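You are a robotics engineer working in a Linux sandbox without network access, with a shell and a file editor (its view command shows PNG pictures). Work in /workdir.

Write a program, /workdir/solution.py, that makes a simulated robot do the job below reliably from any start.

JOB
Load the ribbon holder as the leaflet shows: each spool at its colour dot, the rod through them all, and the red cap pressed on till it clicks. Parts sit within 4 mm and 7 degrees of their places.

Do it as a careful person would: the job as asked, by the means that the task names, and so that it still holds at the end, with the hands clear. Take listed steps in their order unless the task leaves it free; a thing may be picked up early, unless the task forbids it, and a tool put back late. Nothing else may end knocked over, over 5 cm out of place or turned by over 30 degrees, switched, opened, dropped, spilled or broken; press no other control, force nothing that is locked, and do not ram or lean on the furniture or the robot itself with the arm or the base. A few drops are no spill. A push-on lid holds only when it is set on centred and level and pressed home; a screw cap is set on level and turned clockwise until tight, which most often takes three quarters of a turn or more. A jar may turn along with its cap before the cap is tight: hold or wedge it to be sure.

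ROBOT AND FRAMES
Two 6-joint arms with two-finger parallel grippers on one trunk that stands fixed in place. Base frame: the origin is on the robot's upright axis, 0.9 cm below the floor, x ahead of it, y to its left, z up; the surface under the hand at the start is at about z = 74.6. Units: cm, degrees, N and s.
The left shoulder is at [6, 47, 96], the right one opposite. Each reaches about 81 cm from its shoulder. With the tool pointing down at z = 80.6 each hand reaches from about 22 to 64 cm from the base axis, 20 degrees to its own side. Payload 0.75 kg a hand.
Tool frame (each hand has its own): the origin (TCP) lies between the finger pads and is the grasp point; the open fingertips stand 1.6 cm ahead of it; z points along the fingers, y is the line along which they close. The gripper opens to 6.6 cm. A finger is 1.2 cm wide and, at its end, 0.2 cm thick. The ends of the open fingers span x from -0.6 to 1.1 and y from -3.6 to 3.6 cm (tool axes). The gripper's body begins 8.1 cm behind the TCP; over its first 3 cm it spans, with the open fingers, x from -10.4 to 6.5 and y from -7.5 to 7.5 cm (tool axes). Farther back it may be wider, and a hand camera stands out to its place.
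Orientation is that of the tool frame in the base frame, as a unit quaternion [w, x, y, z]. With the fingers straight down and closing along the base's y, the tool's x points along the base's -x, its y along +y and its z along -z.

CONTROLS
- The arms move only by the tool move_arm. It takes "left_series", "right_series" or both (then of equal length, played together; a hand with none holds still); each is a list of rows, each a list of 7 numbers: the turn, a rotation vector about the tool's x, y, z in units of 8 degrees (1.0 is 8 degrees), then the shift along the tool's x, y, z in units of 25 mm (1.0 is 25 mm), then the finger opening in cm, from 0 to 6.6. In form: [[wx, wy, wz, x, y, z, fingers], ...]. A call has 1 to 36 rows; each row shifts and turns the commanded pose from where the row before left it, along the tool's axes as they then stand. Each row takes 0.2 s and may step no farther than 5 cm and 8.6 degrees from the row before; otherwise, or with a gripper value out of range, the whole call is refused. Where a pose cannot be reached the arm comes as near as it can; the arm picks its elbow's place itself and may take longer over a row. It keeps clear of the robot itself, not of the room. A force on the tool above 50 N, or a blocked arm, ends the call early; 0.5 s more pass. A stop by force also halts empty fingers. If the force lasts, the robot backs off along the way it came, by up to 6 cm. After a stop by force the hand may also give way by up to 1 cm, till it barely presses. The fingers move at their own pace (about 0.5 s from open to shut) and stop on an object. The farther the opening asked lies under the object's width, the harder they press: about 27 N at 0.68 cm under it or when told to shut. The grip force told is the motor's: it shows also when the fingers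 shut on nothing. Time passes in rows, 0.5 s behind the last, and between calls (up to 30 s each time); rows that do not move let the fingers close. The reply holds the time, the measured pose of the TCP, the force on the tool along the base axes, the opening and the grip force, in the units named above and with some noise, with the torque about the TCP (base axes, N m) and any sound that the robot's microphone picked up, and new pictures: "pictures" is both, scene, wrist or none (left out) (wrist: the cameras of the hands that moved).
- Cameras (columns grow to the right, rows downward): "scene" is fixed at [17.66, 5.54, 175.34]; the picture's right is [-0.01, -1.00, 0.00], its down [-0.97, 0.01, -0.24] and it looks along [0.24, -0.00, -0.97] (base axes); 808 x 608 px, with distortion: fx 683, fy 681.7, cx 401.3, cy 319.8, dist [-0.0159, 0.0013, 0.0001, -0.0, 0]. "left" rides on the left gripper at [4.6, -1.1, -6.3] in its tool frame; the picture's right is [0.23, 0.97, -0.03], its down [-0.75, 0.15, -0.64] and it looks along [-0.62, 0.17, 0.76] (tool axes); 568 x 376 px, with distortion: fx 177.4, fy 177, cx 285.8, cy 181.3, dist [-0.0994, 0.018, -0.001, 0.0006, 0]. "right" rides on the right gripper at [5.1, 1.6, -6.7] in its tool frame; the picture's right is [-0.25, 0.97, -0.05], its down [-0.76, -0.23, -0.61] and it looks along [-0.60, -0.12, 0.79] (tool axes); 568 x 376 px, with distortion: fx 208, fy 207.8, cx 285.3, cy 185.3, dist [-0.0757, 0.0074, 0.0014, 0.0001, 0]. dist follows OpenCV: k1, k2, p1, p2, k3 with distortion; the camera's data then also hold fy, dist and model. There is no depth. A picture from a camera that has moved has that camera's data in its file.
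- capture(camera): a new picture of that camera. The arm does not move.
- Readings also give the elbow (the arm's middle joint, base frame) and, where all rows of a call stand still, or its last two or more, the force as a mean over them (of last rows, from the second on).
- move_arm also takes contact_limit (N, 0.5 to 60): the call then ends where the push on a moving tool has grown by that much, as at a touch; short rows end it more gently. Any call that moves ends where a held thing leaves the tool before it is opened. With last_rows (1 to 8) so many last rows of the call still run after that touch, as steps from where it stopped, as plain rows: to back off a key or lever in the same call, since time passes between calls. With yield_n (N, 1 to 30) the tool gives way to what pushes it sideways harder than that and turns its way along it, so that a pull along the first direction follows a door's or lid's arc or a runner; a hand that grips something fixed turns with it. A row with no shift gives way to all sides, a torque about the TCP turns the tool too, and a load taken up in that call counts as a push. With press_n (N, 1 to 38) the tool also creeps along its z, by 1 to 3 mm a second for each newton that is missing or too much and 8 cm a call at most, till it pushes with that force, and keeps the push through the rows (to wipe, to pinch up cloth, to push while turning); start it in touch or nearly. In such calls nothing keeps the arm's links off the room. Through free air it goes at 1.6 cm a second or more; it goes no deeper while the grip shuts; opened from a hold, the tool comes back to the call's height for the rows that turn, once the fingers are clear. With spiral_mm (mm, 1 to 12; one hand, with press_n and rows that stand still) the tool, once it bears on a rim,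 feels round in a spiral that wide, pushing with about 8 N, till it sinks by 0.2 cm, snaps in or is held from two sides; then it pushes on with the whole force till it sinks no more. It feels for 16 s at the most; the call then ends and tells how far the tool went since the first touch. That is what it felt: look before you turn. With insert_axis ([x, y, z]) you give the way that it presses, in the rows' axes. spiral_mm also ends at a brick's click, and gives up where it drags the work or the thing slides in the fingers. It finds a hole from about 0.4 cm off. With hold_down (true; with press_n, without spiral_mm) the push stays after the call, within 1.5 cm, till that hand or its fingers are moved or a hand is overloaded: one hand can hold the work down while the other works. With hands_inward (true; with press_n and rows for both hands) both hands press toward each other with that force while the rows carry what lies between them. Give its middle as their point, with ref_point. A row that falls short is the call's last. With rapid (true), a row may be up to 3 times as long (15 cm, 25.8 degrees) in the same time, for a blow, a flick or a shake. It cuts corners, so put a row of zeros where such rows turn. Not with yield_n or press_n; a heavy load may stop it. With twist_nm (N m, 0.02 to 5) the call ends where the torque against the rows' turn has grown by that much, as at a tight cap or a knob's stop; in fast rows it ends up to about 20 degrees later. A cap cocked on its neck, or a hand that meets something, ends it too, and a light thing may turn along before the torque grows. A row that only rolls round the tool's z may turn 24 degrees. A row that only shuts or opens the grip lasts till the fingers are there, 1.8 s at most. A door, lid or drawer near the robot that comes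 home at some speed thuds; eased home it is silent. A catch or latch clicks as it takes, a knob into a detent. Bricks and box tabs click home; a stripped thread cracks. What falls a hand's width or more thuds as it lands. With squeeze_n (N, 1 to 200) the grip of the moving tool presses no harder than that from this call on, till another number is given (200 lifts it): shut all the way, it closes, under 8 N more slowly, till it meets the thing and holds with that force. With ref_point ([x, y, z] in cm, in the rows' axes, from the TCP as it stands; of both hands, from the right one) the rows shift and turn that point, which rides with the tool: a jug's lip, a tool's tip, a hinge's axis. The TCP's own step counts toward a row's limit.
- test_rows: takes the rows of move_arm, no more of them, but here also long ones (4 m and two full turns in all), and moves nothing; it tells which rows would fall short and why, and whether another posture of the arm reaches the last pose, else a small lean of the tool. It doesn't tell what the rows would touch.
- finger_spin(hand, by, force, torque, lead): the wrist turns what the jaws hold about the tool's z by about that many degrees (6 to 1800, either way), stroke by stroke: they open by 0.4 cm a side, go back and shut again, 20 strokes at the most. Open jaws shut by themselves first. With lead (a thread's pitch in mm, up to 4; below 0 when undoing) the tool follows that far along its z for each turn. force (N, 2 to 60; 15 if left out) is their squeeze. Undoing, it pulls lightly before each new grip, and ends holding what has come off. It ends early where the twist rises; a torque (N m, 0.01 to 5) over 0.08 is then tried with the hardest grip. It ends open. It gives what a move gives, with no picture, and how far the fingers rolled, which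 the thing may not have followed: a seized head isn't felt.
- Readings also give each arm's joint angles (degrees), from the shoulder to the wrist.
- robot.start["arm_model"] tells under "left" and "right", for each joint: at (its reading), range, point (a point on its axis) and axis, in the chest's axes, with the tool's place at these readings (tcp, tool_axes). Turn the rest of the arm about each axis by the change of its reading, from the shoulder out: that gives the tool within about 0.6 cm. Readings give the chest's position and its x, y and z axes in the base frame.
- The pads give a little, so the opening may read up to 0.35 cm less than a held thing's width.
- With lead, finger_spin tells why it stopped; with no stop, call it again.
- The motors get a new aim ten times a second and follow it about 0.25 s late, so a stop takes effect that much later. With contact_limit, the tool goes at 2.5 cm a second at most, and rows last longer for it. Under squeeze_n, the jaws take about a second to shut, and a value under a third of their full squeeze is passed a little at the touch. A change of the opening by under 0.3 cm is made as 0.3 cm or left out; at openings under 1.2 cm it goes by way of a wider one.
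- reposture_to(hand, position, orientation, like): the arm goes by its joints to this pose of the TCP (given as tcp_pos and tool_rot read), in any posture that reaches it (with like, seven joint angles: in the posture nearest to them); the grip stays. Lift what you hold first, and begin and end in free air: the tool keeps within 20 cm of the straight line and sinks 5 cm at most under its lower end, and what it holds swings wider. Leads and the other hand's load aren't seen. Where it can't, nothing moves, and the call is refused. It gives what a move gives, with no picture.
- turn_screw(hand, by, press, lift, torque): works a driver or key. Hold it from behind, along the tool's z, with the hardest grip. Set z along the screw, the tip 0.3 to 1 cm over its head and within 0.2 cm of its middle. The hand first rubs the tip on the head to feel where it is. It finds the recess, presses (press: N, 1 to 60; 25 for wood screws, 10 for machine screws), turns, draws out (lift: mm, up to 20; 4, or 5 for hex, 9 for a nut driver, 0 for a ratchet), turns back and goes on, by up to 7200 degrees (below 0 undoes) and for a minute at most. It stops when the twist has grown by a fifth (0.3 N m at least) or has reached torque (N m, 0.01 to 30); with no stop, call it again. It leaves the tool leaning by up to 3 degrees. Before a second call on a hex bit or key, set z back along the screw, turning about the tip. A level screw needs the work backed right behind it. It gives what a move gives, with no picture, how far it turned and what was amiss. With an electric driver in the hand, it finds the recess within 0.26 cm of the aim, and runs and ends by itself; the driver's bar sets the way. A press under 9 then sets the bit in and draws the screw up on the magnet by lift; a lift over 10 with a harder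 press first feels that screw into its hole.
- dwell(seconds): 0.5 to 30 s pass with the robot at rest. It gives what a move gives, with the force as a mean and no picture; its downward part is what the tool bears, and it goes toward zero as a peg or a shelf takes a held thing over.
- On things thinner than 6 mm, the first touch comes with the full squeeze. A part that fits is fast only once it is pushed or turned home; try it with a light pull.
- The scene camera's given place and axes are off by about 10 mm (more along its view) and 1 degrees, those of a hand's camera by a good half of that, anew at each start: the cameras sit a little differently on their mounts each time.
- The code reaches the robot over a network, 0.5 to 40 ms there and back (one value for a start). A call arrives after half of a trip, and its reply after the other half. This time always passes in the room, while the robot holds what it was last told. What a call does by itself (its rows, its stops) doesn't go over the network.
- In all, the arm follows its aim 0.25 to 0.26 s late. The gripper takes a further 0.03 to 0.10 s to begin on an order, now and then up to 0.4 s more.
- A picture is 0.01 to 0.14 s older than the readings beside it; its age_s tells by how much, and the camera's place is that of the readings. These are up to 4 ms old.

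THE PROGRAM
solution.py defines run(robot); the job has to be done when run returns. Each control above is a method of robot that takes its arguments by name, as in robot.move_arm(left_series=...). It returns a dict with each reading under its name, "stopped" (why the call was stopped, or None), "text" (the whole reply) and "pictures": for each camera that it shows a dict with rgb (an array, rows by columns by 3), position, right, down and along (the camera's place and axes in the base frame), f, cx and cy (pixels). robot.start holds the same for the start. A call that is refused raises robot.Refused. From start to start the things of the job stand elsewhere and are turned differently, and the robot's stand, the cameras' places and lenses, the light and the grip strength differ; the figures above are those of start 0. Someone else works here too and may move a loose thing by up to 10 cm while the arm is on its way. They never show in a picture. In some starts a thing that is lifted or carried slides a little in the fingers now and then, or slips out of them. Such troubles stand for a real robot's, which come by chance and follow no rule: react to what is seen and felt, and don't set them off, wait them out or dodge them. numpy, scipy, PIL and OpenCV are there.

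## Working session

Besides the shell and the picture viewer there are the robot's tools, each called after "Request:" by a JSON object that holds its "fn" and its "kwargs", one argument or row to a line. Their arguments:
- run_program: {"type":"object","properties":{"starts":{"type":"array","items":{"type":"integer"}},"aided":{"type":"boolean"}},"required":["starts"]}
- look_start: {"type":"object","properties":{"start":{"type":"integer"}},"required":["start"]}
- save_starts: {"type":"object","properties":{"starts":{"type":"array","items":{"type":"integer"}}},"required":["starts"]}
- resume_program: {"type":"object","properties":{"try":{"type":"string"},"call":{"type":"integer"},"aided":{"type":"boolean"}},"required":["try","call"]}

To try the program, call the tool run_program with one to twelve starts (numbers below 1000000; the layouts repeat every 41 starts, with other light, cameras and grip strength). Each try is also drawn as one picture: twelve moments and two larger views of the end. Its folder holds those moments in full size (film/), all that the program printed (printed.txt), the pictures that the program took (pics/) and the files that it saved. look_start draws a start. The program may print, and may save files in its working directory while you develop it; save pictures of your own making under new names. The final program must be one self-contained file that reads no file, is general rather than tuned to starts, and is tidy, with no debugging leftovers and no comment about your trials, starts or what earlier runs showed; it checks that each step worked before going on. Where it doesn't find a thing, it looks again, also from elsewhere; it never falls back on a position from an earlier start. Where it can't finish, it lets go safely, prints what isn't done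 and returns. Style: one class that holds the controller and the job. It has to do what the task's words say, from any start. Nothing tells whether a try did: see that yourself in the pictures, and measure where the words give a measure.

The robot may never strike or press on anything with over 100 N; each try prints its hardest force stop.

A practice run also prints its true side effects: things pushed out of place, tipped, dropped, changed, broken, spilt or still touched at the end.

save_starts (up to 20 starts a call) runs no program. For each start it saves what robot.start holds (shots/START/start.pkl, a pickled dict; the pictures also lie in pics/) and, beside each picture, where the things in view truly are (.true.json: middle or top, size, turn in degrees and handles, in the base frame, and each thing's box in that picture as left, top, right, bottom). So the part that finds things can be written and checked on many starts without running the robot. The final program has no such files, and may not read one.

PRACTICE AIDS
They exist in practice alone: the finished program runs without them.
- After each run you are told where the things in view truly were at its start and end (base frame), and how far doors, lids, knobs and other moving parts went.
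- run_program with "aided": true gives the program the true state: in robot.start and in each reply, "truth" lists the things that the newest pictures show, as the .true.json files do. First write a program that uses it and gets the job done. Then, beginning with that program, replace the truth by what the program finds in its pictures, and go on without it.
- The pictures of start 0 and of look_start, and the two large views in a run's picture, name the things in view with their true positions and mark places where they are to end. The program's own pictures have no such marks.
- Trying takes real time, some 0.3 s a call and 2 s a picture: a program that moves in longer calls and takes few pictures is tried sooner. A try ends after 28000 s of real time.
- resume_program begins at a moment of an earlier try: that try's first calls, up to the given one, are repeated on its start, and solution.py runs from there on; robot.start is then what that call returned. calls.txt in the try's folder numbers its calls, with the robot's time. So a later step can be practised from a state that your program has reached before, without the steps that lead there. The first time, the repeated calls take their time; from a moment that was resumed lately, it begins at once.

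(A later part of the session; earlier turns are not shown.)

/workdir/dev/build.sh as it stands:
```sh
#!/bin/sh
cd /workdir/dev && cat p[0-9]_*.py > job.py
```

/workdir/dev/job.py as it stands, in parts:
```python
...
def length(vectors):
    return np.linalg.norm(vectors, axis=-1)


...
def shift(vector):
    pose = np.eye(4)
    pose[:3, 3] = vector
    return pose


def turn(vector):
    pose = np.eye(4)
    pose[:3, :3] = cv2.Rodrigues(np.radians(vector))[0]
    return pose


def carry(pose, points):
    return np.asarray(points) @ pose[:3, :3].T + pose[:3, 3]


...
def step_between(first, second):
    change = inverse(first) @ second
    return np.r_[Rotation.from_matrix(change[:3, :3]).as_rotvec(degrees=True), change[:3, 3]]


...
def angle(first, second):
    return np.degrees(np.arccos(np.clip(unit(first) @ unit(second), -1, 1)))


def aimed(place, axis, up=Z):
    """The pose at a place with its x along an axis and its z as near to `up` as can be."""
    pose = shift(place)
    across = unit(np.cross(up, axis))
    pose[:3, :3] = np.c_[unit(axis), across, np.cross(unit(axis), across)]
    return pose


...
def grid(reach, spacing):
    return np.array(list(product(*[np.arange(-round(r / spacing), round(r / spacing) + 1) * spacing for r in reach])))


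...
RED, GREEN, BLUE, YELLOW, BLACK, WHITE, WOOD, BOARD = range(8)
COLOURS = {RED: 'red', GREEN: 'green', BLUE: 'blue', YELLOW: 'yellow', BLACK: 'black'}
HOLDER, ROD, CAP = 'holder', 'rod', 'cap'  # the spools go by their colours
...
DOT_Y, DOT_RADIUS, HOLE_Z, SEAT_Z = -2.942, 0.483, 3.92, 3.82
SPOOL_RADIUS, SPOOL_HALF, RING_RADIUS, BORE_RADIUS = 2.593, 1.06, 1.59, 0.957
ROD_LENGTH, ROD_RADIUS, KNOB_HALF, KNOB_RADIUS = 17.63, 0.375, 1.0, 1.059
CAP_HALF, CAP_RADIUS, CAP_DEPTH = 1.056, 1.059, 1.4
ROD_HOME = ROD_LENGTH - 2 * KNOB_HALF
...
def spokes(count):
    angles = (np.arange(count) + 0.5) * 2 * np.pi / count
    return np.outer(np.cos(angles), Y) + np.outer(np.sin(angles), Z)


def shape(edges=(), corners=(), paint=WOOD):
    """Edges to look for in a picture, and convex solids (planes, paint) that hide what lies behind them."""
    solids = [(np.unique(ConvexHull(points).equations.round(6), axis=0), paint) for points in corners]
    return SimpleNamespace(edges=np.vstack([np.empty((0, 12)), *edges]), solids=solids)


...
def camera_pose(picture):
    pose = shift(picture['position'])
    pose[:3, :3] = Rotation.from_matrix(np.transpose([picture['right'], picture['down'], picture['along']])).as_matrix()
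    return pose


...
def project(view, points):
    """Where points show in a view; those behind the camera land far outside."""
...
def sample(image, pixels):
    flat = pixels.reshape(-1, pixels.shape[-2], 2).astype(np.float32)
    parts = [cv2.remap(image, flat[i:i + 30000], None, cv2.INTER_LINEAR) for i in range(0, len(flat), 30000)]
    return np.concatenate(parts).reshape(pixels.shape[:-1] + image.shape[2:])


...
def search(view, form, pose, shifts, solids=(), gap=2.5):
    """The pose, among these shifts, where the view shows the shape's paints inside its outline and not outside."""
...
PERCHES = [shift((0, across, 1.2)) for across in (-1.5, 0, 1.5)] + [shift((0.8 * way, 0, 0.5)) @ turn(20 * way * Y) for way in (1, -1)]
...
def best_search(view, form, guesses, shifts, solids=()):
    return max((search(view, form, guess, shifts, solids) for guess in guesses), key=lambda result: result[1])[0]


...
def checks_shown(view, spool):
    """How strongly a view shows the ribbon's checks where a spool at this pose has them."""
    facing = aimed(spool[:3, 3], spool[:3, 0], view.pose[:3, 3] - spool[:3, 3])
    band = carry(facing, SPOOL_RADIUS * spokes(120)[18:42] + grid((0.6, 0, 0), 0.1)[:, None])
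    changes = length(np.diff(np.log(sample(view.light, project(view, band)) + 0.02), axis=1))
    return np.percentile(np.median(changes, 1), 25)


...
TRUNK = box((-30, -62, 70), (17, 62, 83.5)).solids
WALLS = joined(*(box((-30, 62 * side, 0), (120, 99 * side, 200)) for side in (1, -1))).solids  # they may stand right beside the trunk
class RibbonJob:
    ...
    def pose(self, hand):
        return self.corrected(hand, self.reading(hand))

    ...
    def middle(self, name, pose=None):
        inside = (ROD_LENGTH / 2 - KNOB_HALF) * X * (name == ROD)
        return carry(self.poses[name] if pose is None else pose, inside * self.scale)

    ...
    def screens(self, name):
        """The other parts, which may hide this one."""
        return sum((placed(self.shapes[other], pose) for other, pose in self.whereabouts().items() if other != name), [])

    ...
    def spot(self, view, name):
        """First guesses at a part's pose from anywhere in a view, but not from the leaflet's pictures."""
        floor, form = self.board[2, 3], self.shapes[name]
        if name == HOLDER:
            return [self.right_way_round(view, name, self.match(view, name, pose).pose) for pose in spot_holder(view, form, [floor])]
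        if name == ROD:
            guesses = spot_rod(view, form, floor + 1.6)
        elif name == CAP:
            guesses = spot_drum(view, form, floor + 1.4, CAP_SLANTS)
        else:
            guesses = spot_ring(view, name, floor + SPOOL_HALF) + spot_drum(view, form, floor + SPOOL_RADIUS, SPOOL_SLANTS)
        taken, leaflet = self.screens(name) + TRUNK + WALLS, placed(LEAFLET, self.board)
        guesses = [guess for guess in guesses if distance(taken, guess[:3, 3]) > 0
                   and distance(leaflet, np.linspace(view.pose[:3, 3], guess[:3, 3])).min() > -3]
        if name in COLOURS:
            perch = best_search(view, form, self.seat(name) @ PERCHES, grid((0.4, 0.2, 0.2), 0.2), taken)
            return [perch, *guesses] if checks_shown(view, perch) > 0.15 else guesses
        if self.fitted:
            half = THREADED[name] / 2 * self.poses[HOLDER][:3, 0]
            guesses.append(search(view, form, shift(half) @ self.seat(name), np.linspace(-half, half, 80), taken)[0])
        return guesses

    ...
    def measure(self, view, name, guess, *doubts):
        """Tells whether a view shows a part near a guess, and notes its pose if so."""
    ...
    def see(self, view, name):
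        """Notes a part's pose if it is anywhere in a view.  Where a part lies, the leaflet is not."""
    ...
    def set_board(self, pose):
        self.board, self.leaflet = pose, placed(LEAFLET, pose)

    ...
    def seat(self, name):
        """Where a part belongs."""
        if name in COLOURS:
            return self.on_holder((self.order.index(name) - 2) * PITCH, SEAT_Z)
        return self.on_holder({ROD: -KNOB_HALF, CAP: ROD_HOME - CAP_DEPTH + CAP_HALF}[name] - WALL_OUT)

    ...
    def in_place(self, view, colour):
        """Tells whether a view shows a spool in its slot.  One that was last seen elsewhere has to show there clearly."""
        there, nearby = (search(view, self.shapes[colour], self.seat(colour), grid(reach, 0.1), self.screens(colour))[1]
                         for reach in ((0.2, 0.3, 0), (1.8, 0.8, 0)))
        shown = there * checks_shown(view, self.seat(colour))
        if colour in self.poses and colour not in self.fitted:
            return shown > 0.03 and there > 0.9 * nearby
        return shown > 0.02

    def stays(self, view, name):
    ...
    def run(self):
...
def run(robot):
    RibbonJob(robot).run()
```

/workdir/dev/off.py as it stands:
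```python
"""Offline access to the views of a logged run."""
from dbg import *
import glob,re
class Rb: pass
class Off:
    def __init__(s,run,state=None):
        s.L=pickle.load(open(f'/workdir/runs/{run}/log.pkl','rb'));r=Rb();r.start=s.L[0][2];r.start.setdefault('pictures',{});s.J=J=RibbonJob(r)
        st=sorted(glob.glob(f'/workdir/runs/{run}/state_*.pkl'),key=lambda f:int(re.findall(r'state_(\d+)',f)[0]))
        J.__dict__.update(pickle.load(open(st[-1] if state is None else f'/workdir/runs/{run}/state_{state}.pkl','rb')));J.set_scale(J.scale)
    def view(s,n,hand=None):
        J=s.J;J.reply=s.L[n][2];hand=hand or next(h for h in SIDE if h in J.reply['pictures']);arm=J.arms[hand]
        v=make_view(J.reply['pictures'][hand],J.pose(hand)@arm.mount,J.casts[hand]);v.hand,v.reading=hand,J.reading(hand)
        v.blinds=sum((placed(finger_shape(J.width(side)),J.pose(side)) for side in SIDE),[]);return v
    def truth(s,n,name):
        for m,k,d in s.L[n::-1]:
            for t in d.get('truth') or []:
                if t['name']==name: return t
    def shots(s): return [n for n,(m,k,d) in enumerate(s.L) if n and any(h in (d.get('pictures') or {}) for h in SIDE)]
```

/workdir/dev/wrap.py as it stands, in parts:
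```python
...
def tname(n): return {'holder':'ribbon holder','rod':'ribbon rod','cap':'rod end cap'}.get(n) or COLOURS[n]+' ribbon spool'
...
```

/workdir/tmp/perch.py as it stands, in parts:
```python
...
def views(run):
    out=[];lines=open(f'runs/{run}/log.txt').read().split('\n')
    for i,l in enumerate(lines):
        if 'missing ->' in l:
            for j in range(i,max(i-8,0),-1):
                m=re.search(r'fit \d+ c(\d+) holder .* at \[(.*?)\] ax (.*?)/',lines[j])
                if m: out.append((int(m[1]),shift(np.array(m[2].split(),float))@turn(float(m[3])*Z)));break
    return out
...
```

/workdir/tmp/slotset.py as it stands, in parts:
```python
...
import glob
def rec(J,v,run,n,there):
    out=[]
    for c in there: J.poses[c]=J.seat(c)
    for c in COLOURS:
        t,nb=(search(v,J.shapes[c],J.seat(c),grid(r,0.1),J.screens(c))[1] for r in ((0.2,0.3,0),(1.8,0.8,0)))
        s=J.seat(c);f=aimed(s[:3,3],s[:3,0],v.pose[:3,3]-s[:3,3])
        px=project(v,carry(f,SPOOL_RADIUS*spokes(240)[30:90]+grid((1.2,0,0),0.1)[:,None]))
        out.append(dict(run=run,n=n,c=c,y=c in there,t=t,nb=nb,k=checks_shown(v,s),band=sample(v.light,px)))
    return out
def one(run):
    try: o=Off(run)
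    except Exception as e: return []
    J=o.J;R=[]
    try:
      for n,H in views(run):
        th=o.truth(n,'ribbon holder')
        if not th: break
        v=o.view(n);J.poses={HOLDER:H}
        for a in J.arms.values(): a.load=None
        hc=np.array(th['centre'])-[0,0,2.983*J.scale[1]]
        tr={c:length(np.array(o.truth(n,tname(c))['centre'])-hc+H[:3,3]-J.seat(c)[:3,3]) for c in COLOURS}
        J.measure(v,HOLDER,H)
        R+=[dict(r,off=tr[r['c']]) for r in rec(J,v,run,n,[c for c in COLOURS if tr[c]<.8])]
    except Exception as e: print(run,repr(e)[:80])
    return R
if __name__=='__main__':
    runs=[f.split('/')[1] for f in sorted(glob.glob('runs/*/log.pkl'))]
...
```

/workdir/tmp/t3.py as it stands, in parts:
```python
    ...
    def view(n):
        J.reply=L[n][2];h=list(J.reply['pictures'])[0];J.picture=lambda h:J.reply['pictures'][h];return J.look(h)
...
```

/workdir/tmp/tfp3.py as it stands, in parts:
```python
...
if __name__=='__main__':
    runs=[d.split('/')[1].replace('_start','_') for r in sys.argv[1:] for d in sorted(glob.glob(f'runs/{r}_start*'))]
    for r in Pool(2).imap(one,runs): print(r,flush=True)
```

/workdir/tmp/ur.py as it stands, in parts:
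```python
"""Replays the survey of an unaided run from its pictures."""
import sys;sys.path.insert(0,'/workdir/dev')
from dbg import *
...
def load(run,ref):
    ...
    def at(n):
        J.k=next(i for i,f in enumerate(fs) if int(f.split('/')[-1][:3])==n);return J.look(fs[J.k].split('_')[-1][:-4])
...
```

```bash
cd /workdir && cat > tmp/slotev.py <<'EOF'
import pickle,numpy as np,cv2
np.set_printoptions(precision=3,suppress=True,linewidth=200)
R=pickle.load(open('tmp/slots.pkl','rb'))
P=[r for r in R if r['y']];N=[r for r in R if r['off']>3]
def spec(r):
    b=np.log(r['band'][6:19]+.02);b=b-b.mean(1,keepdims=True)
    return np.linalg.norm(abs(np.fft.rfft(b*np.hanning(60)[:,None],240,axis=1)),axis=2)/15
from collections import Counter
print('peak freq',Counter(int(spec(r).mean(0)[12:].argmax()+12) for r in P))
for r in R:
    r['old']=r['t']*r['k'];s=spec(r);r['a']=np.percentile(s[:,20:27].max(1),25)
    b=np.log(r['band'][6:19]+.02);r['tot']=np.linalg.norm(b.std(1),axis=1)
    r['n2']=np.percentile(s[:,20:27].max(1)/(r['tot']+.05),25)
for key in ('old','k','t','a','n2'):
    print(key,'pos',np.percentile([r[key] for r in P],[0,.1,1,10,50]),'neg',np.percentile([r[key] for r in N],[50,90,99,99.9,100]))
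print([(r['n'],round(r['old'],3),round(r['a'],2),round(r['n2'],2)) for r in N if '452' in r['run'] and r['c']==4])
I=[]
for G in (sorted(P,key=lambda r:r['n2'])[:18],sorted(N,key=lambda r:-r['n2'])[:18]):
  for r in G:
    im=cv2.resize(np.uint8(255*r['band'][...,::-1]**(1/2.2)),(240,100));cv2.putText(im,f"{r['run'][:3]}_{r['run'][9:]} {r['n']} c{r['c']} {r['n2']:.2f} t{r['t']:.2f}",(2,11),0,.4,(0,255,255));I.append(im)
cv2.imwrite('tmp/v.png',np.vstack([np.hstack(I[i:i+6]) for i in range(0,36,6)]))
EOF
rm -f tmp/v.png; python3 tmp/slotev.py
```

```text
peak freq Counter({18: 1820, 19: 887, 17: 395})
old pos [0.    0.028 0.045 0.089 0.156] neg [0.003 0.007 0.016 0.026 0.054]
k pos [0.    0.087 0.14  0.225 0.343] neg [0.083 0.113 0.163 0.23  0.301]
t pos [0.098 0.144 0.204 0.331 0.473] neg [0.032 0.071 0.159 0.211 0.235]
a pos [0.066 0.118 0.24  0.37  0.559] neg [0.111 0.185 0.322 0.55  0.57 ]
n2 pos [0.08  0.515 0.686 0.821 0.967] neg [0.143 0.242 0.422 0.56  0.595]
[(85, np.float64(0.006), np.float64(0.1), np.float64(0.09)), (115, np.float64(0.014), np.float64(0.11), np.float64(0.09)), (151, np.float64(0.017), np.float64(0.12), np.float64(0.11)), (179, np.float64(0.032), np.float64(0.14), np.float64(0.12)), (206, np.float64(0.025), np.float64(0.1), np.float64(0.08)), (363, np.float64(0.054), np.float64(0.48), np.float64(0.37))]
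```

View /workdir/tmp/v.png

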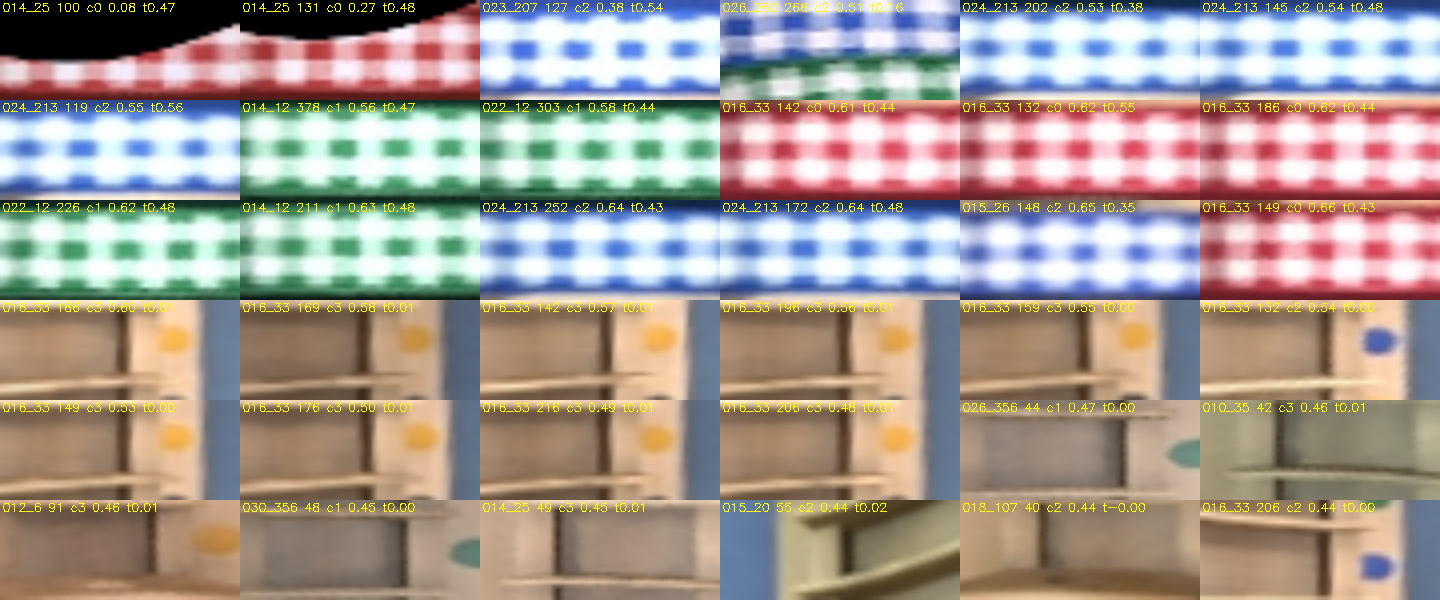

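```bash
cd /workdir && cat > tmp/slotev.py <<'EOF'
import pickle,numpy as np,cv2,sys
np.set_printoptions(precision=3,suppress=True,linewidth=200)
R=pickle.load(open('tmp/slots.pkl','rb'))
P=[r for r in R if r['y']];N=[r for r in R if r['off']>3]
def pur(d,eps):
    w=np.exp(2j*np.pi*18/240*np.arange(d.shape[-1]))
    return abs((d*w).mean())*2**.5/(np.sqrt((d**2).mean())+eps)
for r in R:
    b=np.log(r['band'][6:19]+.02).mean(2)
    for lag in (1,3,6):
        d=b[:,lag:]-b[:,:-lag];m=np.median(d,0)
        r[f'all{lag}']=pur(d,.005*lag);r[f'med{lag}']=pur(m,.005*lag)
        r[f'half{lag}']=min(pur(m[:27],.005*lag),pur(m[-27:],.005*lag))
for key in [k+str(l) for k in('all','med','half') for l in (1,3,6)]:
    print(key,'pos',np.sort([r[key] for r in P])[[0,1,2,3,4,30,1500]],'neg',np.sort([r[key] for r in N])[[-1300,-30,-5,-4,-3,-2,-1]])
key=sys.argv[1]
print([(r['n'],round(r[key],2)) for r in N if '452' in r['run'] and r['c']==4])
print('perched',[(r['run'],r['n'],round(r['off'],1),round(r[key],2),round(r['t'],2),round(r['t']/r['nb'],2)) for r in R if .8<=r['off']<=3][:20])
I=[]
for G in (sorted(P,key=lambda r:r[key])[:6],sorted(N,key=lambda r:-r[key])[:6]):
  for r in G:
    im=cv2.resize(np.uint8(255*r['band'][...,::-1]**(1/2.2)),(240,100));cv2.putText(im,f"{r['run'][:3]}_{r['run'][9:]} {r['n']} c{r['c']} {r[key]:.2f} t{r['t']:.2f}",(2,11),0,.4,(0,255,255));I.append(im)
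cv2.imwrite('tmp/v.png',np.vstack([np.hstack(I[i:i+6]) for i in range(0,12,6)]))
EOF
rm -f tmp/v.png; python3 tmp/slotev.py all1 | sed 's/np.float64//g'
```

```text
all1 pos [0.226 0.313 0.531 0.584 0.591 0.63  0.797] neg [0.178 0.341 0.396 0.397 0.406 0.408 0.425]
all3 pos [0.283 0.36  0.61  0.618 0.618 0.696 0.845] neg [0.224 0.393 0.442 0.445 0.461 0.464 0.466]
all6 pos [0.324 0.375 0.599 0.599 0.605 0.716 0.86 ] neg [0.251 0.443 0.486 0.489 0.492 0.494 0.524]
med1 pos [0.491 0.554 0.655 0.657 0.658 0.705 0.869] neg [0.252 0.443 0.661 0.677 0.686 0.723 0.751]
med3 pos [0.524 0.617 0.631 0.648 0.667 0.75  0.9  ] neg [0.307 0.491 0.748 0.749 0.758 0.762 0.786]
med6 pos [0.516 0.597 0.598 0.625 0.635 0.755 0.903] neg [0.352 0.521 0.787 0.801 0.81  0.814 0.834]
half1 pos [0.    0.563 0.656 0.671 0.677 0.77  0.881] neg [0.33  0.54  0.656 0.662 0.664 0.682 0.728]
half3 pos [0.    0.654 0.735 0.737 0.744 0.812 0.912] neg [0.392 0.583 0.714 0.738 0.74  0.747 0.778]
half6 pos [0.    0.644 0.701 0.732 0.737 0.816 0.917] neg [0.404 0.593 0.77  0.779 0.787 0.79  0.805]
[(85, (0.22)), (115, (0.16)), (151, (0.22)), (179, (0.14)), (206, (0.14)), (363, (0.37))]
perched [('016_start54', 92, (1.9), (0.17), (0.07), (0.36)), ('016_start54', 103, (1.9), (0.44), (0.17), (0.83)), ('016_start54', 132, (1.9), (0.43), (0.14), (0.6)), ('016_start54', 150, (1.9), (0.43), (0.18), (0.82)), ('016_start54', 181, (1.9), (0.45), (0.17), (0.87)), ('016_start54', 213, (1.9), (0.44), (0.16), (0.71)), ('016_start54', 242, (1.9), (0.45), (0.18), (0.89)), ('016_start54', 270, (1.9), (0.43), (0.19), (0.87)), ('016_start54', 298, (1.8), (0.44), (0.2), (0.97)), ('016_start54', 326, (1.8), (0.44), (0.18), (0.87)), ('016_start54', 354, (1.7), (0.45), (0.19), (0.93)), ('016_start54', 381, (1.8), (0.44), (0.14),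 (0.74)), ('016_start54', 409, (1.7), (0.52), (0.17), (0.71)), ('020_start108', 155, (1.1), (0.16), (0.06), (0.35)), ('020_start108', 165, (1.1), (0.11), (0.06), (0.39)), ('020_start108', 175, (1.1), (0.11), (0.06), (0.32)), ('020_start108', 200, (1.1), (0.07), (0.07), (0.37)), ('020_start108', 225, (1.1), (0.05), (0.07), (0.39)), ('020_start108', 250, (1.1), (0.06), (0.07), (0.39)), ('020_start108', 275, (1.1), (0.04), (0.06), (0.34))]
```

View /workdir/tmp/v.png

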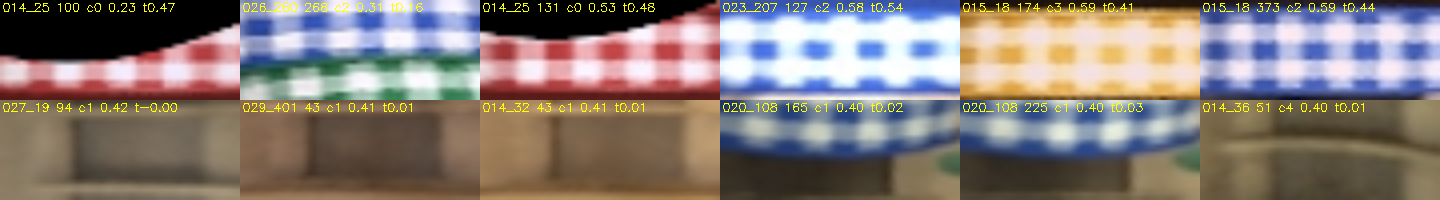

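```bash
cd /workdir && python3 - <<'EOF'
s=open('tmp/slotset.py').read()
a=s.index('def rec(');b=s.index('def one(')
s=s[:a]+'''def purity(v,s):
    f=aimed(s[:3,3],s[:3,0],v.pose[:3,3]-s[:3,3])
    d=np.diff(np.log(sample(v.light,project(v,carry(f,SPOOL_RADIUS*spokes(240)[30:90]+grid((.6,0,0),0.1)[:,None])))+.02).mean(2))
    return abs((d*np.exp(2j*np.pi*18/240*np.arange(59))).mean())*2**.5/(np.sqrt((d**2).mean())+.005)
def rec(J,v,run,n,there,tr=None):
    out=[]
    for c in there: J.poses[c]=J.seat(c)
    for c in COLOURS:
        if c in there or not(c==BLACK or tr and tr[c]<4 or (n+c)%6==0): continue
        p=best_search(v,J.shapes[c],J.seat(c)@PERCHES,grid((0.4,0.2,0.2),0.2),J.screens(c)+TRUNK+WALLS)
        k=checks_shown(v,p);ok=J.measure(v,c,p);J.poses.pop(c,None)
        out.append(dict(run=run,n=n,c=c,y=False,k=round(float(k),2),p=round(float(purity(v,p)),2),ok=ok))
    return out
'''+s[b:]
s=s.replace("if tr[c]<.8])]","if tr[c]<.8],tr)]").replace('tmp/slots.pkl','tmp/perches.pkl')
s+='''
    N=[r for r in R if r['off']>4]
    print('neg',len(N),'k>.15',sum(r['k']>.15 for r in N),'ok',sum(r['ok'] for r in N),'top purity',sorted(r['p'] for r in N)[-8:])
    for r in R:
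        if r['off']<4 or r['ok']: print(r['run'],r['n'],r['c'],round(r['off'],1),r['k'],r['p'],r['ok'])
'''
open('tmp/perchset.py','w').write(s)
EOF
OMP_NUM_THREADS=1 OPENBLAS_NUM_THREADS=1 python3 tmp/perchset.py 2>&1 | head -70
```

```text
990 0
neg 964 k>.15 75 ok 0 top purity [0.63, 0.65, 0.7, 0.71, 0.72, 0.72, 0.73, 0.75]
016_start54 92 2 1.9 0.38 0.77 True
016_start54 103 2 1.9 0.31 0.72 False
016_start54 132 2 1.9 0.37 0.68 False
016_start54 150 2 1.9 0.31 0.69 False
016_start54 181 2 1.9 0.4 0.58 False
016_start54 213 2 1.9 0.35 0.68 False
016_start54 242 2 1.9 0.34 0.69 False
016_start54 270 2 1.9 0.36 0.69 False
016_start54 298 2 1.8 0.36 0.45 False
016_start54 326 2 1.8 0.36 0.81 False
016_start54 354 2 1.7 0.35 0.41 False
016_start54 381 2 1.8 0.36 0.41 False
016_start54 409 2 1.7 0.35 0.82 False
020_start108 155 2 1.1 0.43 0.86 True
020_start108 165 2 1.1 0.39 0.86 True
020_start108 175 2 1.1 0.4 0.86 True
020_start108 200 2 1.1 0.35 0.86 True
020_start108 225 2 1.1 0.37 0.86 True
020_start108 250 2 1.1 0.36 0.86 True
020_start108 275 2 1.1 0.37 0.86 True
026_start260 268 1 1.2 0.28 0.58 False
026_start261 222 1 1.3 0.11 0.54 False
026_start261 252 2 1.2 0.41 0.74 False
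026_start261 281 2 1.2 0.42 0.86 True
026_start261 365 2 1.2 0.42 0.87 True
026_start356 110 4 1.5 0.05 0.04 True
```

```bash
cd /workdir && python3 - <<'EOF'
import sys,glob;sys.path.insert(0,'/workdir/dev')
def sub(old,new):
    n=0
    for f in glob.glob('/workdir/dev/p[0-9]_*.py'):
        s=open(f).read()
        if old in s: open(f,'w').write(s.replace(old,new));n+=s.count(old)
    assert n==1,(n,old)
sub('''    """How strongly a view shows the ribbon's checks where a spool at this pose has them."""''','''    """Tells whether a view shows the even rhythm of the ribbon's checks where a spool at this pose has them."""''')
sub('''spokes(120)[18:42] + grid((0.6, 0, 0), 0.1)[:, None])
    changes = length(np.diff(np.log(sample(view.light, project(view, band)) + 0.02), axis=1))
    return np.percentile(np.median(changes, 1), 25)
''','''spokes(240)[30:90] + grid((0.6, 0, 0), 0.1)[:, None])
    changes = np.diff(np.log(sample(view.light, project(view, band)) + 0.02).mean(2))
    wave = np.sqrt(2) * np.exp(2j * np.pi * CHECKS_AROUND / 240 * np.arange(changes.shape[1]))
    return abs(np.mean(changes * wave)) > 0.48 * (np.sqrt(np.mean(changes ** 2)) + 0.005)
''')
sub('''BORE_RADIUS = 2.593, 1.06, 1.59, 0.957
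''','''BORE_RADIUS = 2.593, 1.06, 1.59, 0.957
CHECKS_AROUND = 18
''')
sub('if checks_shown(view, perch) > 0.15 else','if checks_shown(view, perch) else')
sub('''        shown = there * checks_shown(view, self.seat(colour))
        if colour in self.poses and colour not in self.fitted:
            return shown > 0.03 and there > 0.9 * nearby
        return shown > 0.02
''','''        checks = checks_shown(view, self.seat(colour))
        if colour in self.poses and colour not in self.fitted:
            return checks and there > max(0.9 * nearby, 0.1)
        return checks or there > 0.28
''')
EOF
sh dev/build.sh; cat > tmp/tip.py <<'EOF'
import sys;sys.path.insert(0,'/workdir/tmp')
from ur import *
from multiprocessing import Pool
def purity(v,s):
    f=aimed(s[:3,3],s[:3,0],v.pose[:3,3]-s[:3,3])
    d=np.diff(np.log(sample(v.light,project(v,carry(f,SPOOL_RADIUS*spokes(240)[30:90]+grid((.6,0,0),0.1)[:,None])))+.02).mean(2))
    return abs((d*np.exp(2j*np.pi*18/240*np.arange(59))).mean())*2**.5/(np.sqrt((d**2).mean())+.005)
def one(run):
    J=load(run,run.split('_')[1]);k0=J.k;num=lambda f:int(f.split('/')[-1][:3])
    v=J.at(num(J.fs[-1]));z=J.poses[HOLDER][2,3];arm=J.arms[v.hand]
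    c=carry(J.pose(v.hand),arm.mount[:3,3]+20*arm.gaze);J.poses={HOLDER:shift([c[0],c[1],z])@turn(-90*Z)}
    last=json.load(open(J.fs[-1][:-3]+'json'));out=[];P=[];N=[];T=[];Q=[];NT=[]
    for f in J.fs[k0:]:
        d=json.load(open(f[:-3]+'json'))
        if 'scene' in f or length(np.subtract(d['position'],last['position']))>2.5 or angle(np.array(d['along']),np.array(last['along']))>6: continue
        v=J.at(num(f));J.poses={HOLDER:J.poses[HOLDER]}
        if not J.measure(v,HOLDER,J.poses[HOLDER],1.8): out.append('?');continue
        p=[purity(v,J.seat(c)) for c in J.order];J.poses.update({c:J.seat(c) for c,x in zip(J.order,p) if x>.48})
        for c,x in zip(J.order,p):
            t,nb=(search(v,J.shapes[c],J.seat(c),grid(r,0.1),J.screens(c))[1] for r in ((0.2,0.3,0),(1.8,0.8,0)))
            assert checks_shown(v,J.seat(c))==(x>.48)
            if x>.48: P.append(x);T.append(t);Q.append(t/nb)
            else: N.append(x);NT.append(t)
        out.append(''.join('X' if x>.48 else '.' for x in p))
    return f"{run} {' '.join(out)} | full>={min(P,default=0):.2f} t>={min(T,default=0):.2f} empty<={max(N,default=0):.2f} t<={max(NT,default=0):.2f}"
if __name__=='__main__':
    runs=[d.split('/')[1].replace('_start','_') for r in sys.argv[1:] for d in sorted(glob.glob(f'runs/{r}_start*'))]
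    for r in Pool(2).imap(one,runs): print(r,flush=True)
EOF
OMP_NUM_THREADS=1 OPENBLAS_NUM_THREADS=1 timeout 570 python3 tmp/tip.py 046 045 039 036 035 034
```

```text
046_449 X.... X...X X.X.X XXX.X XXXXX XXXXX XXXXX | full>=0.84 t>=0.10 empty<=0.35 t<=0.07
046_450 ? ? ..... X.... X...X X.X.X XXX.X XXXXX ? ? | full>=0.76 t>=0.24 empty<=0.31 t<=0.18
046_451 ..... X.... X...X X.X.X XXX.X XXXXX ? XXXXX | full>=0.69 t>=0.43 empty<=0.28 t<=0.06
046_452 ? ..... X.... X...X X.X.X X.XXX X.XXX X.XXX | full>=0.75 t>=0.10 empty<=0.37 t<=0.21
046_453 ..... X.... X...X X.X.X XXX.X XXXXX XXXXX XXXXX | full>=0.71 t>=0.18 empty<=0.31 t<=0.16
046_454 XXXXX XXXXX | full>=0.73 t>=0.36 empty<=0.00 t<=0.00
046_455 ..... X.... X...X X.X.X X.X.X XXX.X XXX.X ? ? ? | full>=0.67 t>=0.26 empty<=0.24 t<=0.13
045_442 ? ? ..... X.... X...X X...X X.X.X XXX.X XXXXX XXXXX XXXXX XXXXX | full>=0.70 t>=0.34 empty<=0.24 t<=0.19
045_443 ..... X.... X.... X...X X.X.X XXX.X XXX.X XXXXX XXXXX XXXXX | full>=0.73 t>=0.46 empty<=0.24 t<=0.06
045_444 ..... ..... X.... X...X X.X.X XXX.X XXXXX XXXXX XXXXX | full>=0.66 t>=0.34 empty<=0.18 t<=0.10
045_445 ..... X.... X...X X.X.X XXX.X ? ? ? | full>=0.76 t>=0.37 empty<=0.17 t<=0.12
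045_446 ? | full>=0.00 t>=0.00 empty<=0.00 t<=0.00
045_447 ..... X.... X...X X.X.X XXX.X XXXXX XXXXX XXXXX | full>=0.78 t>=0.13 empty<=0.35 t<=0.16
045_448 ..... X.... X...X X.X.X XXX.X ? ? ? | full>=0.80 t>=0.39 empty<=0.21 t<=0.10
039_435 ..... X.... X...X X.X.X XXX.X ? ? ? | full>=0.81 t>=0.30 empty<=0.21 t<=0.12
039_436 ..... X.... X...X X.X.X XXX.X ? ? ? | full>=0.80 t>=0.38 empty<=0.28 t<=0.06
039_437 ..... ..... X.... X...X X.X.X XXX.X ? ? XXXXX | full>=0.66 t>=0.25 empty<=0.20 t<=0.08
039_438 ? ..... X.... X...X X.X.X XXX.X ? ? ? | full>=0.77 t>=0.46 empty<=0.21 t<=0.08
039_439 ..... X.... X...X X.X.X XXX.X XXXXX XXXXX XXXXX XXXXX | full>=0.82 t>=0.27 empty<=0.36 t<=0.06
039_440 ..... X.... X.... X...X X.X.X ? ? ? ? | full>=0.87 t>=0.41 empty<=0.28 t<=0.13
039_441 ..... X.... X...X X.X.X XXX.X XXXXX XXXXX | full>=0.79 t>=0.41 empty<=0.19 t<=0.15
036_428 ..... X.... X...X X.X.X XXX.X XXXXX XXXXX XXXXX XXXXX | full>=0.60 t>=0.27 empty<=0.21 t<=0.10
036_429 ..... X.... X...X X.X.X XXX.X XXXXX XXXXX ? | full>=0.67 t>=0.28 empty<=0.25 t<=0.09
036_430 ? ..... X.... X...X X.X.X XXX.X XXXXX XXXXX XXXXX | full>=0.72 t>=0.23 empty<=0.22 t<=0.06
036_431 ? ..... X.... X...X X.X.X XXX.X ? ? ? | full>=0.80 t>=0.45 empty<=0.24 t<=0.14
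036_432 ..... X.... X...X X...X X.X.X XXX.X XXXXX XXXXX XXXXX | full>=0.80 t>=0.22 empty<=0.27 t<=0.17
036_433 ..... X.... X...X X.X.X XXX.X XXXXX XXXXX XXXXX | full>=0.78 t>=0.28 empty<=0.26 t<=0.11
036_434 ..... X.... X...X X.X.X XXX.X ? ? ? | full>=0.77 t>=0.40 empty<=0.16 t<=0.09
035_421 ..... X.... X...X X.X.X XXX.X ? ? XXXXX ? | full>=0.75 t>=0.33 empty<=0.25 t<=0.08
035_422 ..... X.... X...X X...X X.X.X XXX.X XXXXX XXXXX XXXXX | full>=0.83 t>=0.19 empty<=0.31 t<=0.06
035_423 ..... X.... X...X X.X.X XXX.X XXXXX ? XXXXX | full>=0.76 t>=0.34 empty<=0.23 t<=0.16
035_424 ..... X.... X...X X.X.X XXX.X ? ? XXXXX | full>=0.67 t>=0.33 empty<=0.23 t<=0.18
035_425 ..... X.... X...X X.X.X XXX.X ? ? ? | full>=0.79 t>=0.37 empty<=0.25 t<=0.15
035_426 ..... X.... X...X X.X.X XXX.X XXXXX XXXXX XXXXX | full>=0.81 t>=0.29 empty<=0.27 t<=0.12
035_427 ..... X.... X...X X.X.X XXX.X ? ? ? | full>=0.89 t>=0.24 empty<=0.24 t<=0.06
034_414 ..... X.... X...X X.X.X X.X.X XXX.X XXXXX XXXXX XXXXX | full>=0.79 t>=0.37 empty<=0.25 t<=0.08
034_415 ..... X.... X...X X.X.X XXX.X ? XXXXX | full>=0.72 t>=0.22 empty<=0.28 t<=0.05
034_416 ..... X.... X...X X.X.X XXX.X XXXXX XXXXX XXXXX XXXXX | full>=0.68 t>=0.22 empty<=0.24 t<=0.14
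034_417 ? ..... X.... X...X X.X.X XXX.X XXXXX XXXXX ? | full>=0.68 t>=0.36 empty<=0.21 t<=0.20
034_418 ..... X.... X...X X.X.X XXX.X XXX.X XXXXX XXXXX XXXXX | full>=0.73 t>=0.34 empty<=0.22 t<=0.10
034_419 ..... X.... X...X X.X.X XXX.X XXXXX ? XXXXX | full>=0.79 t>=0.23 empty<=0.33 t<=0.08
034_420 ..... X.... X...X X.X.X XXX.X XXXXX ? XXXXX | full>=0.70 t>=0.21 empty<=0.25 t<=0.15
```

```bash
cd /workdir && cat > tmp/tmv.py <<'EOF'
import sys;sys.path.insert(0,'/workdir/tmp');sys.path.insert(0,'/workdir/dev')
from perch import *
from multiprocessing import Pool
import glob
def one(run):
    try: o=Off(run)
    except Exception: return []
    J=o.J;R=[];rng=np.random.default_rng(1)
    for n,H in views(run):
        th=o.truth(n,'ribbon holder');v=o.view(n);J.poses={HOLDER:H}
        if not th: break
        for a in J.arms.values(): a.load=None
        hc=np.array(th['centre'])-[0,0,2.983*J.scale[1]]
        J.fitted={c for c in (*COLOURS,ROD,CAP) if length(np.array(o.truth(n,tname(c))['centre'])-hc+H[:3,3]-J.middle(c,J.seat(c)))<.8}
        if not J.fitted: continue
        if J.board is None: J.set_board(shift(H[:3,3])@turn(-90*Z))
        J.poses={HOLDER:shift(carry(turn(rng.uniform(0,360)*Z),rng.uniform(4,9)*X))@H@turn(rng.uniform(-20,20)*Z)}
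        J.poses.update({c:J.seat(c) for c in J.fitted})
        ok=J.see(v,HOLDER);e=step_between(H,J.poses[HOLDER])
        R.append((len(J.fitted),'unseen' if not ok else 'good' if length(e[3:])<.5 and length(e[:3])<4 else 'flipped' if length(e[:3])>150 else 'off'))
    return R
if __name__=='__main__':
    runs=[f.split('/')[1] for f in sorted(glob.glob('runs/*/log.pkl'))][-36:]
    from collections import Counter
    print(sorted(Counter(sum(Pool(2).map(one,runs,1),[])).items()))
EOF
export OMP_NUM_THREADS=1 OPENBLAS_NUM_THREADS=1; timeout 280 python3 tmp/tmv.py 2>&1 | tail -5
```

```text
[((1, 'good'), 49), ((2, 'good'), 38), ((3, 'good'), 41), ((4, 'good'), 49), ((5, 'good'), 30), ((5, 'unseen'), 5), ((6, 'good'), 24), ((6, 'unseen'), 12), ((7, 'good'), 19), ((7, 'unseen'), 15)]
```

```bash
cd /workdir && ls dev && grep -n "def match" -A60 dev/p6_look.py
```

```text
__pycache__
build.sh
dbg.py
ed.py
ex.py
fake.py
final.sh
job.py
kin.py
off.py
p1_geom.py
p2_shapes.py
p3_vision.py
p4_spot.py
p5_ctrl.py
p6_look.py
p7_calib.py
p8_grip.py
p9_job.py
vis0.py
wrap.py
82:    def match(self, view, name, guess, slack=0.6, rise=0.5):
83-        """Fits a part that lies near a guess.
84-
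85-        `rise` is how far the rod's height may be off: a view that misses one of its ends tells little of that.
86-        """
87-        form, solids = self.shapes[name], self.screens(name)
88-        spread = {HOLDER: [0.5, 0.5, 5, 1, 1, 0.3], ROD: [0.01, 1, 5, 1, 1, rise], CAP: [0.01, 1, 6, 1, 1, 0.5]}.get(name, [0.01, 6, 6, 1, 1, 1])
89-        if name == ROD:  # the shaft alone fits anywhere along it, and a post of its rest looks like the knob
90-            guess, _ = search(view, form, guess, grid((3.6, slack, 0), 0.15) @ aimed(0 * X, guess[:3, 0])[:3, :3].T, solids)
91-        start, _ = search(view, form, guess, grid((slack, slack, min(slack, 0.6)), slack / 6), solids)
92-        return fit([view], form, guess, np.array(spread), solids, start=start)
93-
94-    def measure(self, view, name, guess, *doubts):
95-        """Tells whether a view shows a part near a guess, and notes its pose if so."""
96-        found = self.match(view, name, guess, *doubts)
97-        plain = name == CAP and coloured(view, carry(found.pose, grid((0.5, 0.5, 0.5), 0.25)), RED) > 0.6
98-        if found.share < (0.25 if plain else 0.55) or found.count < {HOLDER: 24, CAP: 14, ROD: 12}.get(name, 20):
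99-            return False
100-        if name == BLACK and not mottled(view, found.pose):
101-            return False
102-        self.poses[name] = found.pose
103-        return True
104-
105-    def confirm(self, hand, name, slack):
106-        """A part's pose as a hand sees it now; it has to be near where it was.  What hangs in the holder goes with it."""
107-        guide = HOLDER if self.threaded(name) else name
108-        relative = inverse(self.poses[guide]) @ self.poses[name]
109-        if not self.measure(self.look(hand), guide, self.poses[guide], slack, 0.1):
110-            raise RuntimeError(f'the {title(guide)} is not where it was')
111-        self.poses[name] = self.poses[guide] @ relative
112-        return self.poses[name]
113-
114-    def see(self, view, name):
115-        """Notes a part's pose if it is anywhere in a view.  Where a part lies, the leaflet is not."""
116-        if not (name in self.poses and self.measure(view, name, self.poses[name])
117-                or any(self.measure(view, name, guess) for guess in self.spot(view, name))):
118-            return False
119-        if name in (HOLDER, ROD) and not self.threaded(name):
120-            self.poses[name] = self.right_way_round(view, name, self.poses[name])
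121-        for planes, _ in self.leaflet:
122-            gaps = planes @ self.poses[name][:, 3]
123-            planes[gaps.argmax(), 3] += max(0, SPOOL_RADIUS + 1.6 - gaps.max())
124-        return True
125-
126-    def study_cap(self):
127-        """Finds out from slanted views which way the cap's hole points."""
128-        place = np.r_[self.middle(CAP)[:2], self.board[2, 3] + 1.4]
129-        stations = [('left', 90, -58), ('left', -30, 25), ('right', 30, 25), ('right', -90, -58)]
130-        views = list(filter(None, (self.look_at(hand, place, 16, *angles) for hand, *angles in stations)))
131-        choices = [[match_cap(view, self.shapes[CAP], shift(place) @ slant, self.screens(CAP)) for view in views] for slant in CAP_SLANTS]
132-        matches = max(choices, key=lambda matches: sum(score for score, _ in matches))
133-        if sum(self.measure(view, CAP, pose) for view, (_, pose) in zip(views, matches)) < 2:
134-            raise RuntimeError('the cap is not seen clearly')
135-
136-    def inspect(self, name, place, reach):
137-        """A close view that shows a part near a place, if there is one.  What shows far to the side gets a second look."""
138-        for _ in range(2):
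139-            place = np.r_[place[:2], self.board[2, 3] + 2]
140-            views = (self.look_at(hand, place, reach) for hand in sorted(SIDE, key=lambda hand: length(place - shoulder(hand))))
141-            view = next(filter(None, views), None)
142-            if not view or not self.see(view, name):
```

```bash
cd /workdir && cat tmp/tmv.py && cat dev/final.sh dev/build.sh
```

```text
import sys;sys.path.insert(0,'/workdir/tmp');sys.path.insert(0,'/workdir/dev')
from perch import *
from multiprocessing import Pool
import glob
def one(run):
    try: o=Off(run)
    except Exception: return []
    J=o.J;R=[];rng=np.random.default_rng(1)
    for n,H in views(run):
        th=o.truth(n,'ribbon holder');v=o.view(n);J.poses={HOLDER:H}
        if not th: break
        for a in J.arms.values(): a.load=None
        hc=np.array(th['centre'])-[0,0,2.983*J.scale[1]]
        J.fitted={c for c in (*COLOURS,ROD,CAP) if length(np.array(o.truth(n,tname(c))['centre'])-hc+H[:3,3]-J.middle(c,J.seat(c)))<.8}
        if not J.fitted: continue
        if J.board is None: J.set_board(shift(H[:3,3])@turn(-90*Z))
        J.poses={HOLDER:shift(carry(turn(rng.uniform(0,360)*Z),rng.uniform(4,9)*X))@H@turn(rng.uniform(-20,20)*Z)}
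        J.poses.update({c:J.seat(c) for c in J.fitted})
        ok=J.see(v,HOLDER);e=step_between(H,J.poses[HOLDER])
        R.append((len(J.fitted),'unseen' if not ok else 'good' if length(e[3:])<.5 and length(e[:3])<4 else 'flipped' if length(e[:3])>150 else 'off'))
    return R
if __name__=='__main__':
    runs=[f.split('/')[1] for f in sorted(glob.glob('runs/*/log.pkl'))][-36:]
    from collections import Counter
    print(sorted(Counter(sum(Pool(2).map(one,runs,1),[])).items()))
#!/bin/sh
cd /workdir && sh dev/build.sh && grep -v "print('PRESS'" dev/job.py > solution.py && python3 -c "import solution" && rm -rf __pycache__
#!/bin/sh
cd /workdir/dev && cat p[0-9]_*.py > job.py
```

```bash
cd /workdir && sed -n 1,82p dev/p6_look.py && sed -n 142,260p dev/p6_look.py
```

```text
    # ------------------------------------------------------------ looking

    def picture(self, hand):
        self.play({hand: [still(self.arms[hand].opening)]}, pictures='wrist')
        return self.reply['pictures'][hand]

    def look(self, hand):
        view = make_view(self.picture(hand), self.pose(hand) @ self.arms[hand].mount, self.casts[hand])
        view.hand, view.reading = hand, self.reading(hand)
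        view.blinds = sum((placed(finger_shape(self.width(side)), self.pose(side)) for side in SIDE), [])
        return view

    def overview(self):
        picture = self.robot.capture(camera='scene')['pictures']['scene']
        return make_view(picture, camera_pose(picture), self.casts['scene'])

    def viewpoint(self, hand, place, reach, heading, lean=-30, roll=0):
        """A pose, as near to these angles as the arm allows, that has a place in the gaze of a hand's camera."""
        spot, solids = self.arms[hand].mount[:3, 3] + reach * self.arms[hand].gaze, self.solids()
        for change in sorted(grid((8, 3, 2), 1) * [15, 10, 12], key=lambda change: length(change * [0.5, 1, 1])):
            pose = tool(place, *(change + [heading, lean, roll])) @ shift(-spot)
            if angle(pose[:3, 2], -Z) < 62 and leeway(hand, pose) > 6 and self.clearance(hand, pose, solids) > 2.5:
                return pose
        return None

    def look_at(self, hand, place, reach, *angles):
        pose = self.viewpoint(hand, place, reach, *(angles or [90 * SIDE[hand]]))
        if pose is None:
            return None
        self.arms[hand].opening = OPEN
        self.travel(hand, pose)
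        return self.look(hand)

    def middle(self, name, pose=None):
        inside = (ROD_LENGTH / 2 - KNOB_HALF) * X * (name == ROD)
        return carry(self.poses[name] if pose is None else pose, inside * self.scale)

    def whereabouts(self):
        """The poses of the parts, with those in the hands where the hands have them."""
        return {**self.poses, **{arm.load: self.pose(hand) @ arm.grip for hand, arm in self.arms.items() if arm.load is not None}}

    def screens(self, name):
        """The other parts, which may hide this one."""
        return sum((placed(self.shapes[other], pose) for other, pose in self.whereabouts().items() if other != name), [])

    def dots_shown(self, view, holder):
        """How much more the view shows the dots than bare wood, where they would be at this pose of the holder."""
        points = carry(holder, np.array([dot_place(slot) for slot in range(5)]) * self.scale)
        pixels = project(view, points)
        seen = in_sight(view, points + 0.1 * Z, placed(self.shapes[HOLDER], holder))
        return (likeness(view, np.array(self.order), pixels) - likeness(view, WOOD, pixels)) @ seen

    def right_way_round(self, view, name, pose):
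        """The pose of the holder or the rod as it is or turned end for end, whichever a view shows better."""
        ways = pose, pose @ shift(2 * self.middle(name, np.eye(4))) @ turn(180 * Z)
        if name == HOLDER:
            return max(ways, key=lambda way: self.dots_shown(view, way))
        return max((self.match(view, name, way) for way in ways), key=lambda found: found.count).pose

    def spot(self, view, name):
        """First guesses at a part's pose from anywhere in a view, but not from the leaflet's pictures."""
        floor, form = self.board[2, 3], self.shapes[name]
        if name == HOLDER:
            return [self.right_way_round(view, name, self.match(view, name, pose).pose) for pose in spot_holder(view, form, [floor])]
        if name == ROD:
            guesses = spot_rod(view, form, floor + 1.6)
        elif name == CAP:
            guesses = spot_drum(view, form, floor + 1.4, CAP_SLANTS)
        else:
            guesses = spot_ring(view, name, floor + SPOOL_HALF) + spot_drum(view, form, floor + SPOOL_RADIUS, SPOOL_SLANTS)
        taken, leaflet = self.screens(name) + TRUNK + WALLS, placed(LEAFLET, self.board)
        guesses = [guess for guess in guesses if distance(taken, guess[:3, 3]) > 0
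                   and distance(leaflet, np.linspace(view.pose[:3, 3], guess[:3, 3])).min() > -3]
        if name in COLOURS:
            perch = best_search(view, form, self.seat(name) @ PERCHES, grid((0.4, 0.2, 0.2), 0.2), taken)
            return [perch, *guesses] if checks_shown(view, perch) else guesses
        if self.fitted:
            half = THREADED[name] / 2 * self.poses[HOLDER][:3, 0]
            guesses.append(search(view, form, shift(half) @ self.seat(name), np.linspace(-half, half, 80), taken)[0])
        return guesses

    def match(self, view, name, guess, slack=0.6, rise=0.5):
            if not view or not self.see(view, name):
                break
            if length(self.middle(name) - place) < 10:
                return view
            place, reach = self.middle(name), 20
        return None

    def find(self, name):
        """Looks for a part: where it was last, where the scene camera shows it, then all over the table.  Gives the view."""
        def places():
            if name in self.poses:
                yield self.middle(name), 20
            self.park(*SIDE)
            for guess in self.spot(self.overview(), name):
                yield self.middle(name, guess), 22
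            for x, y in [*product((0, -20, -40, 20, 40), (-6, 12)), *product((-30, 30), (22, 2))]:
                yield carry(self.board, (x, y, 0)), 28

        for place, reach in places():
            view = self.inspect(name, place, reach)
            if view:
                if name == CAP and not self.threaded(CAP):
                    self.study_cap()
                return view
        self.poses.pop(name, None)
        self.fitted.discard(name)
        raise RuntimeError(f'the {title(name)} is nowhere to be seen')
```

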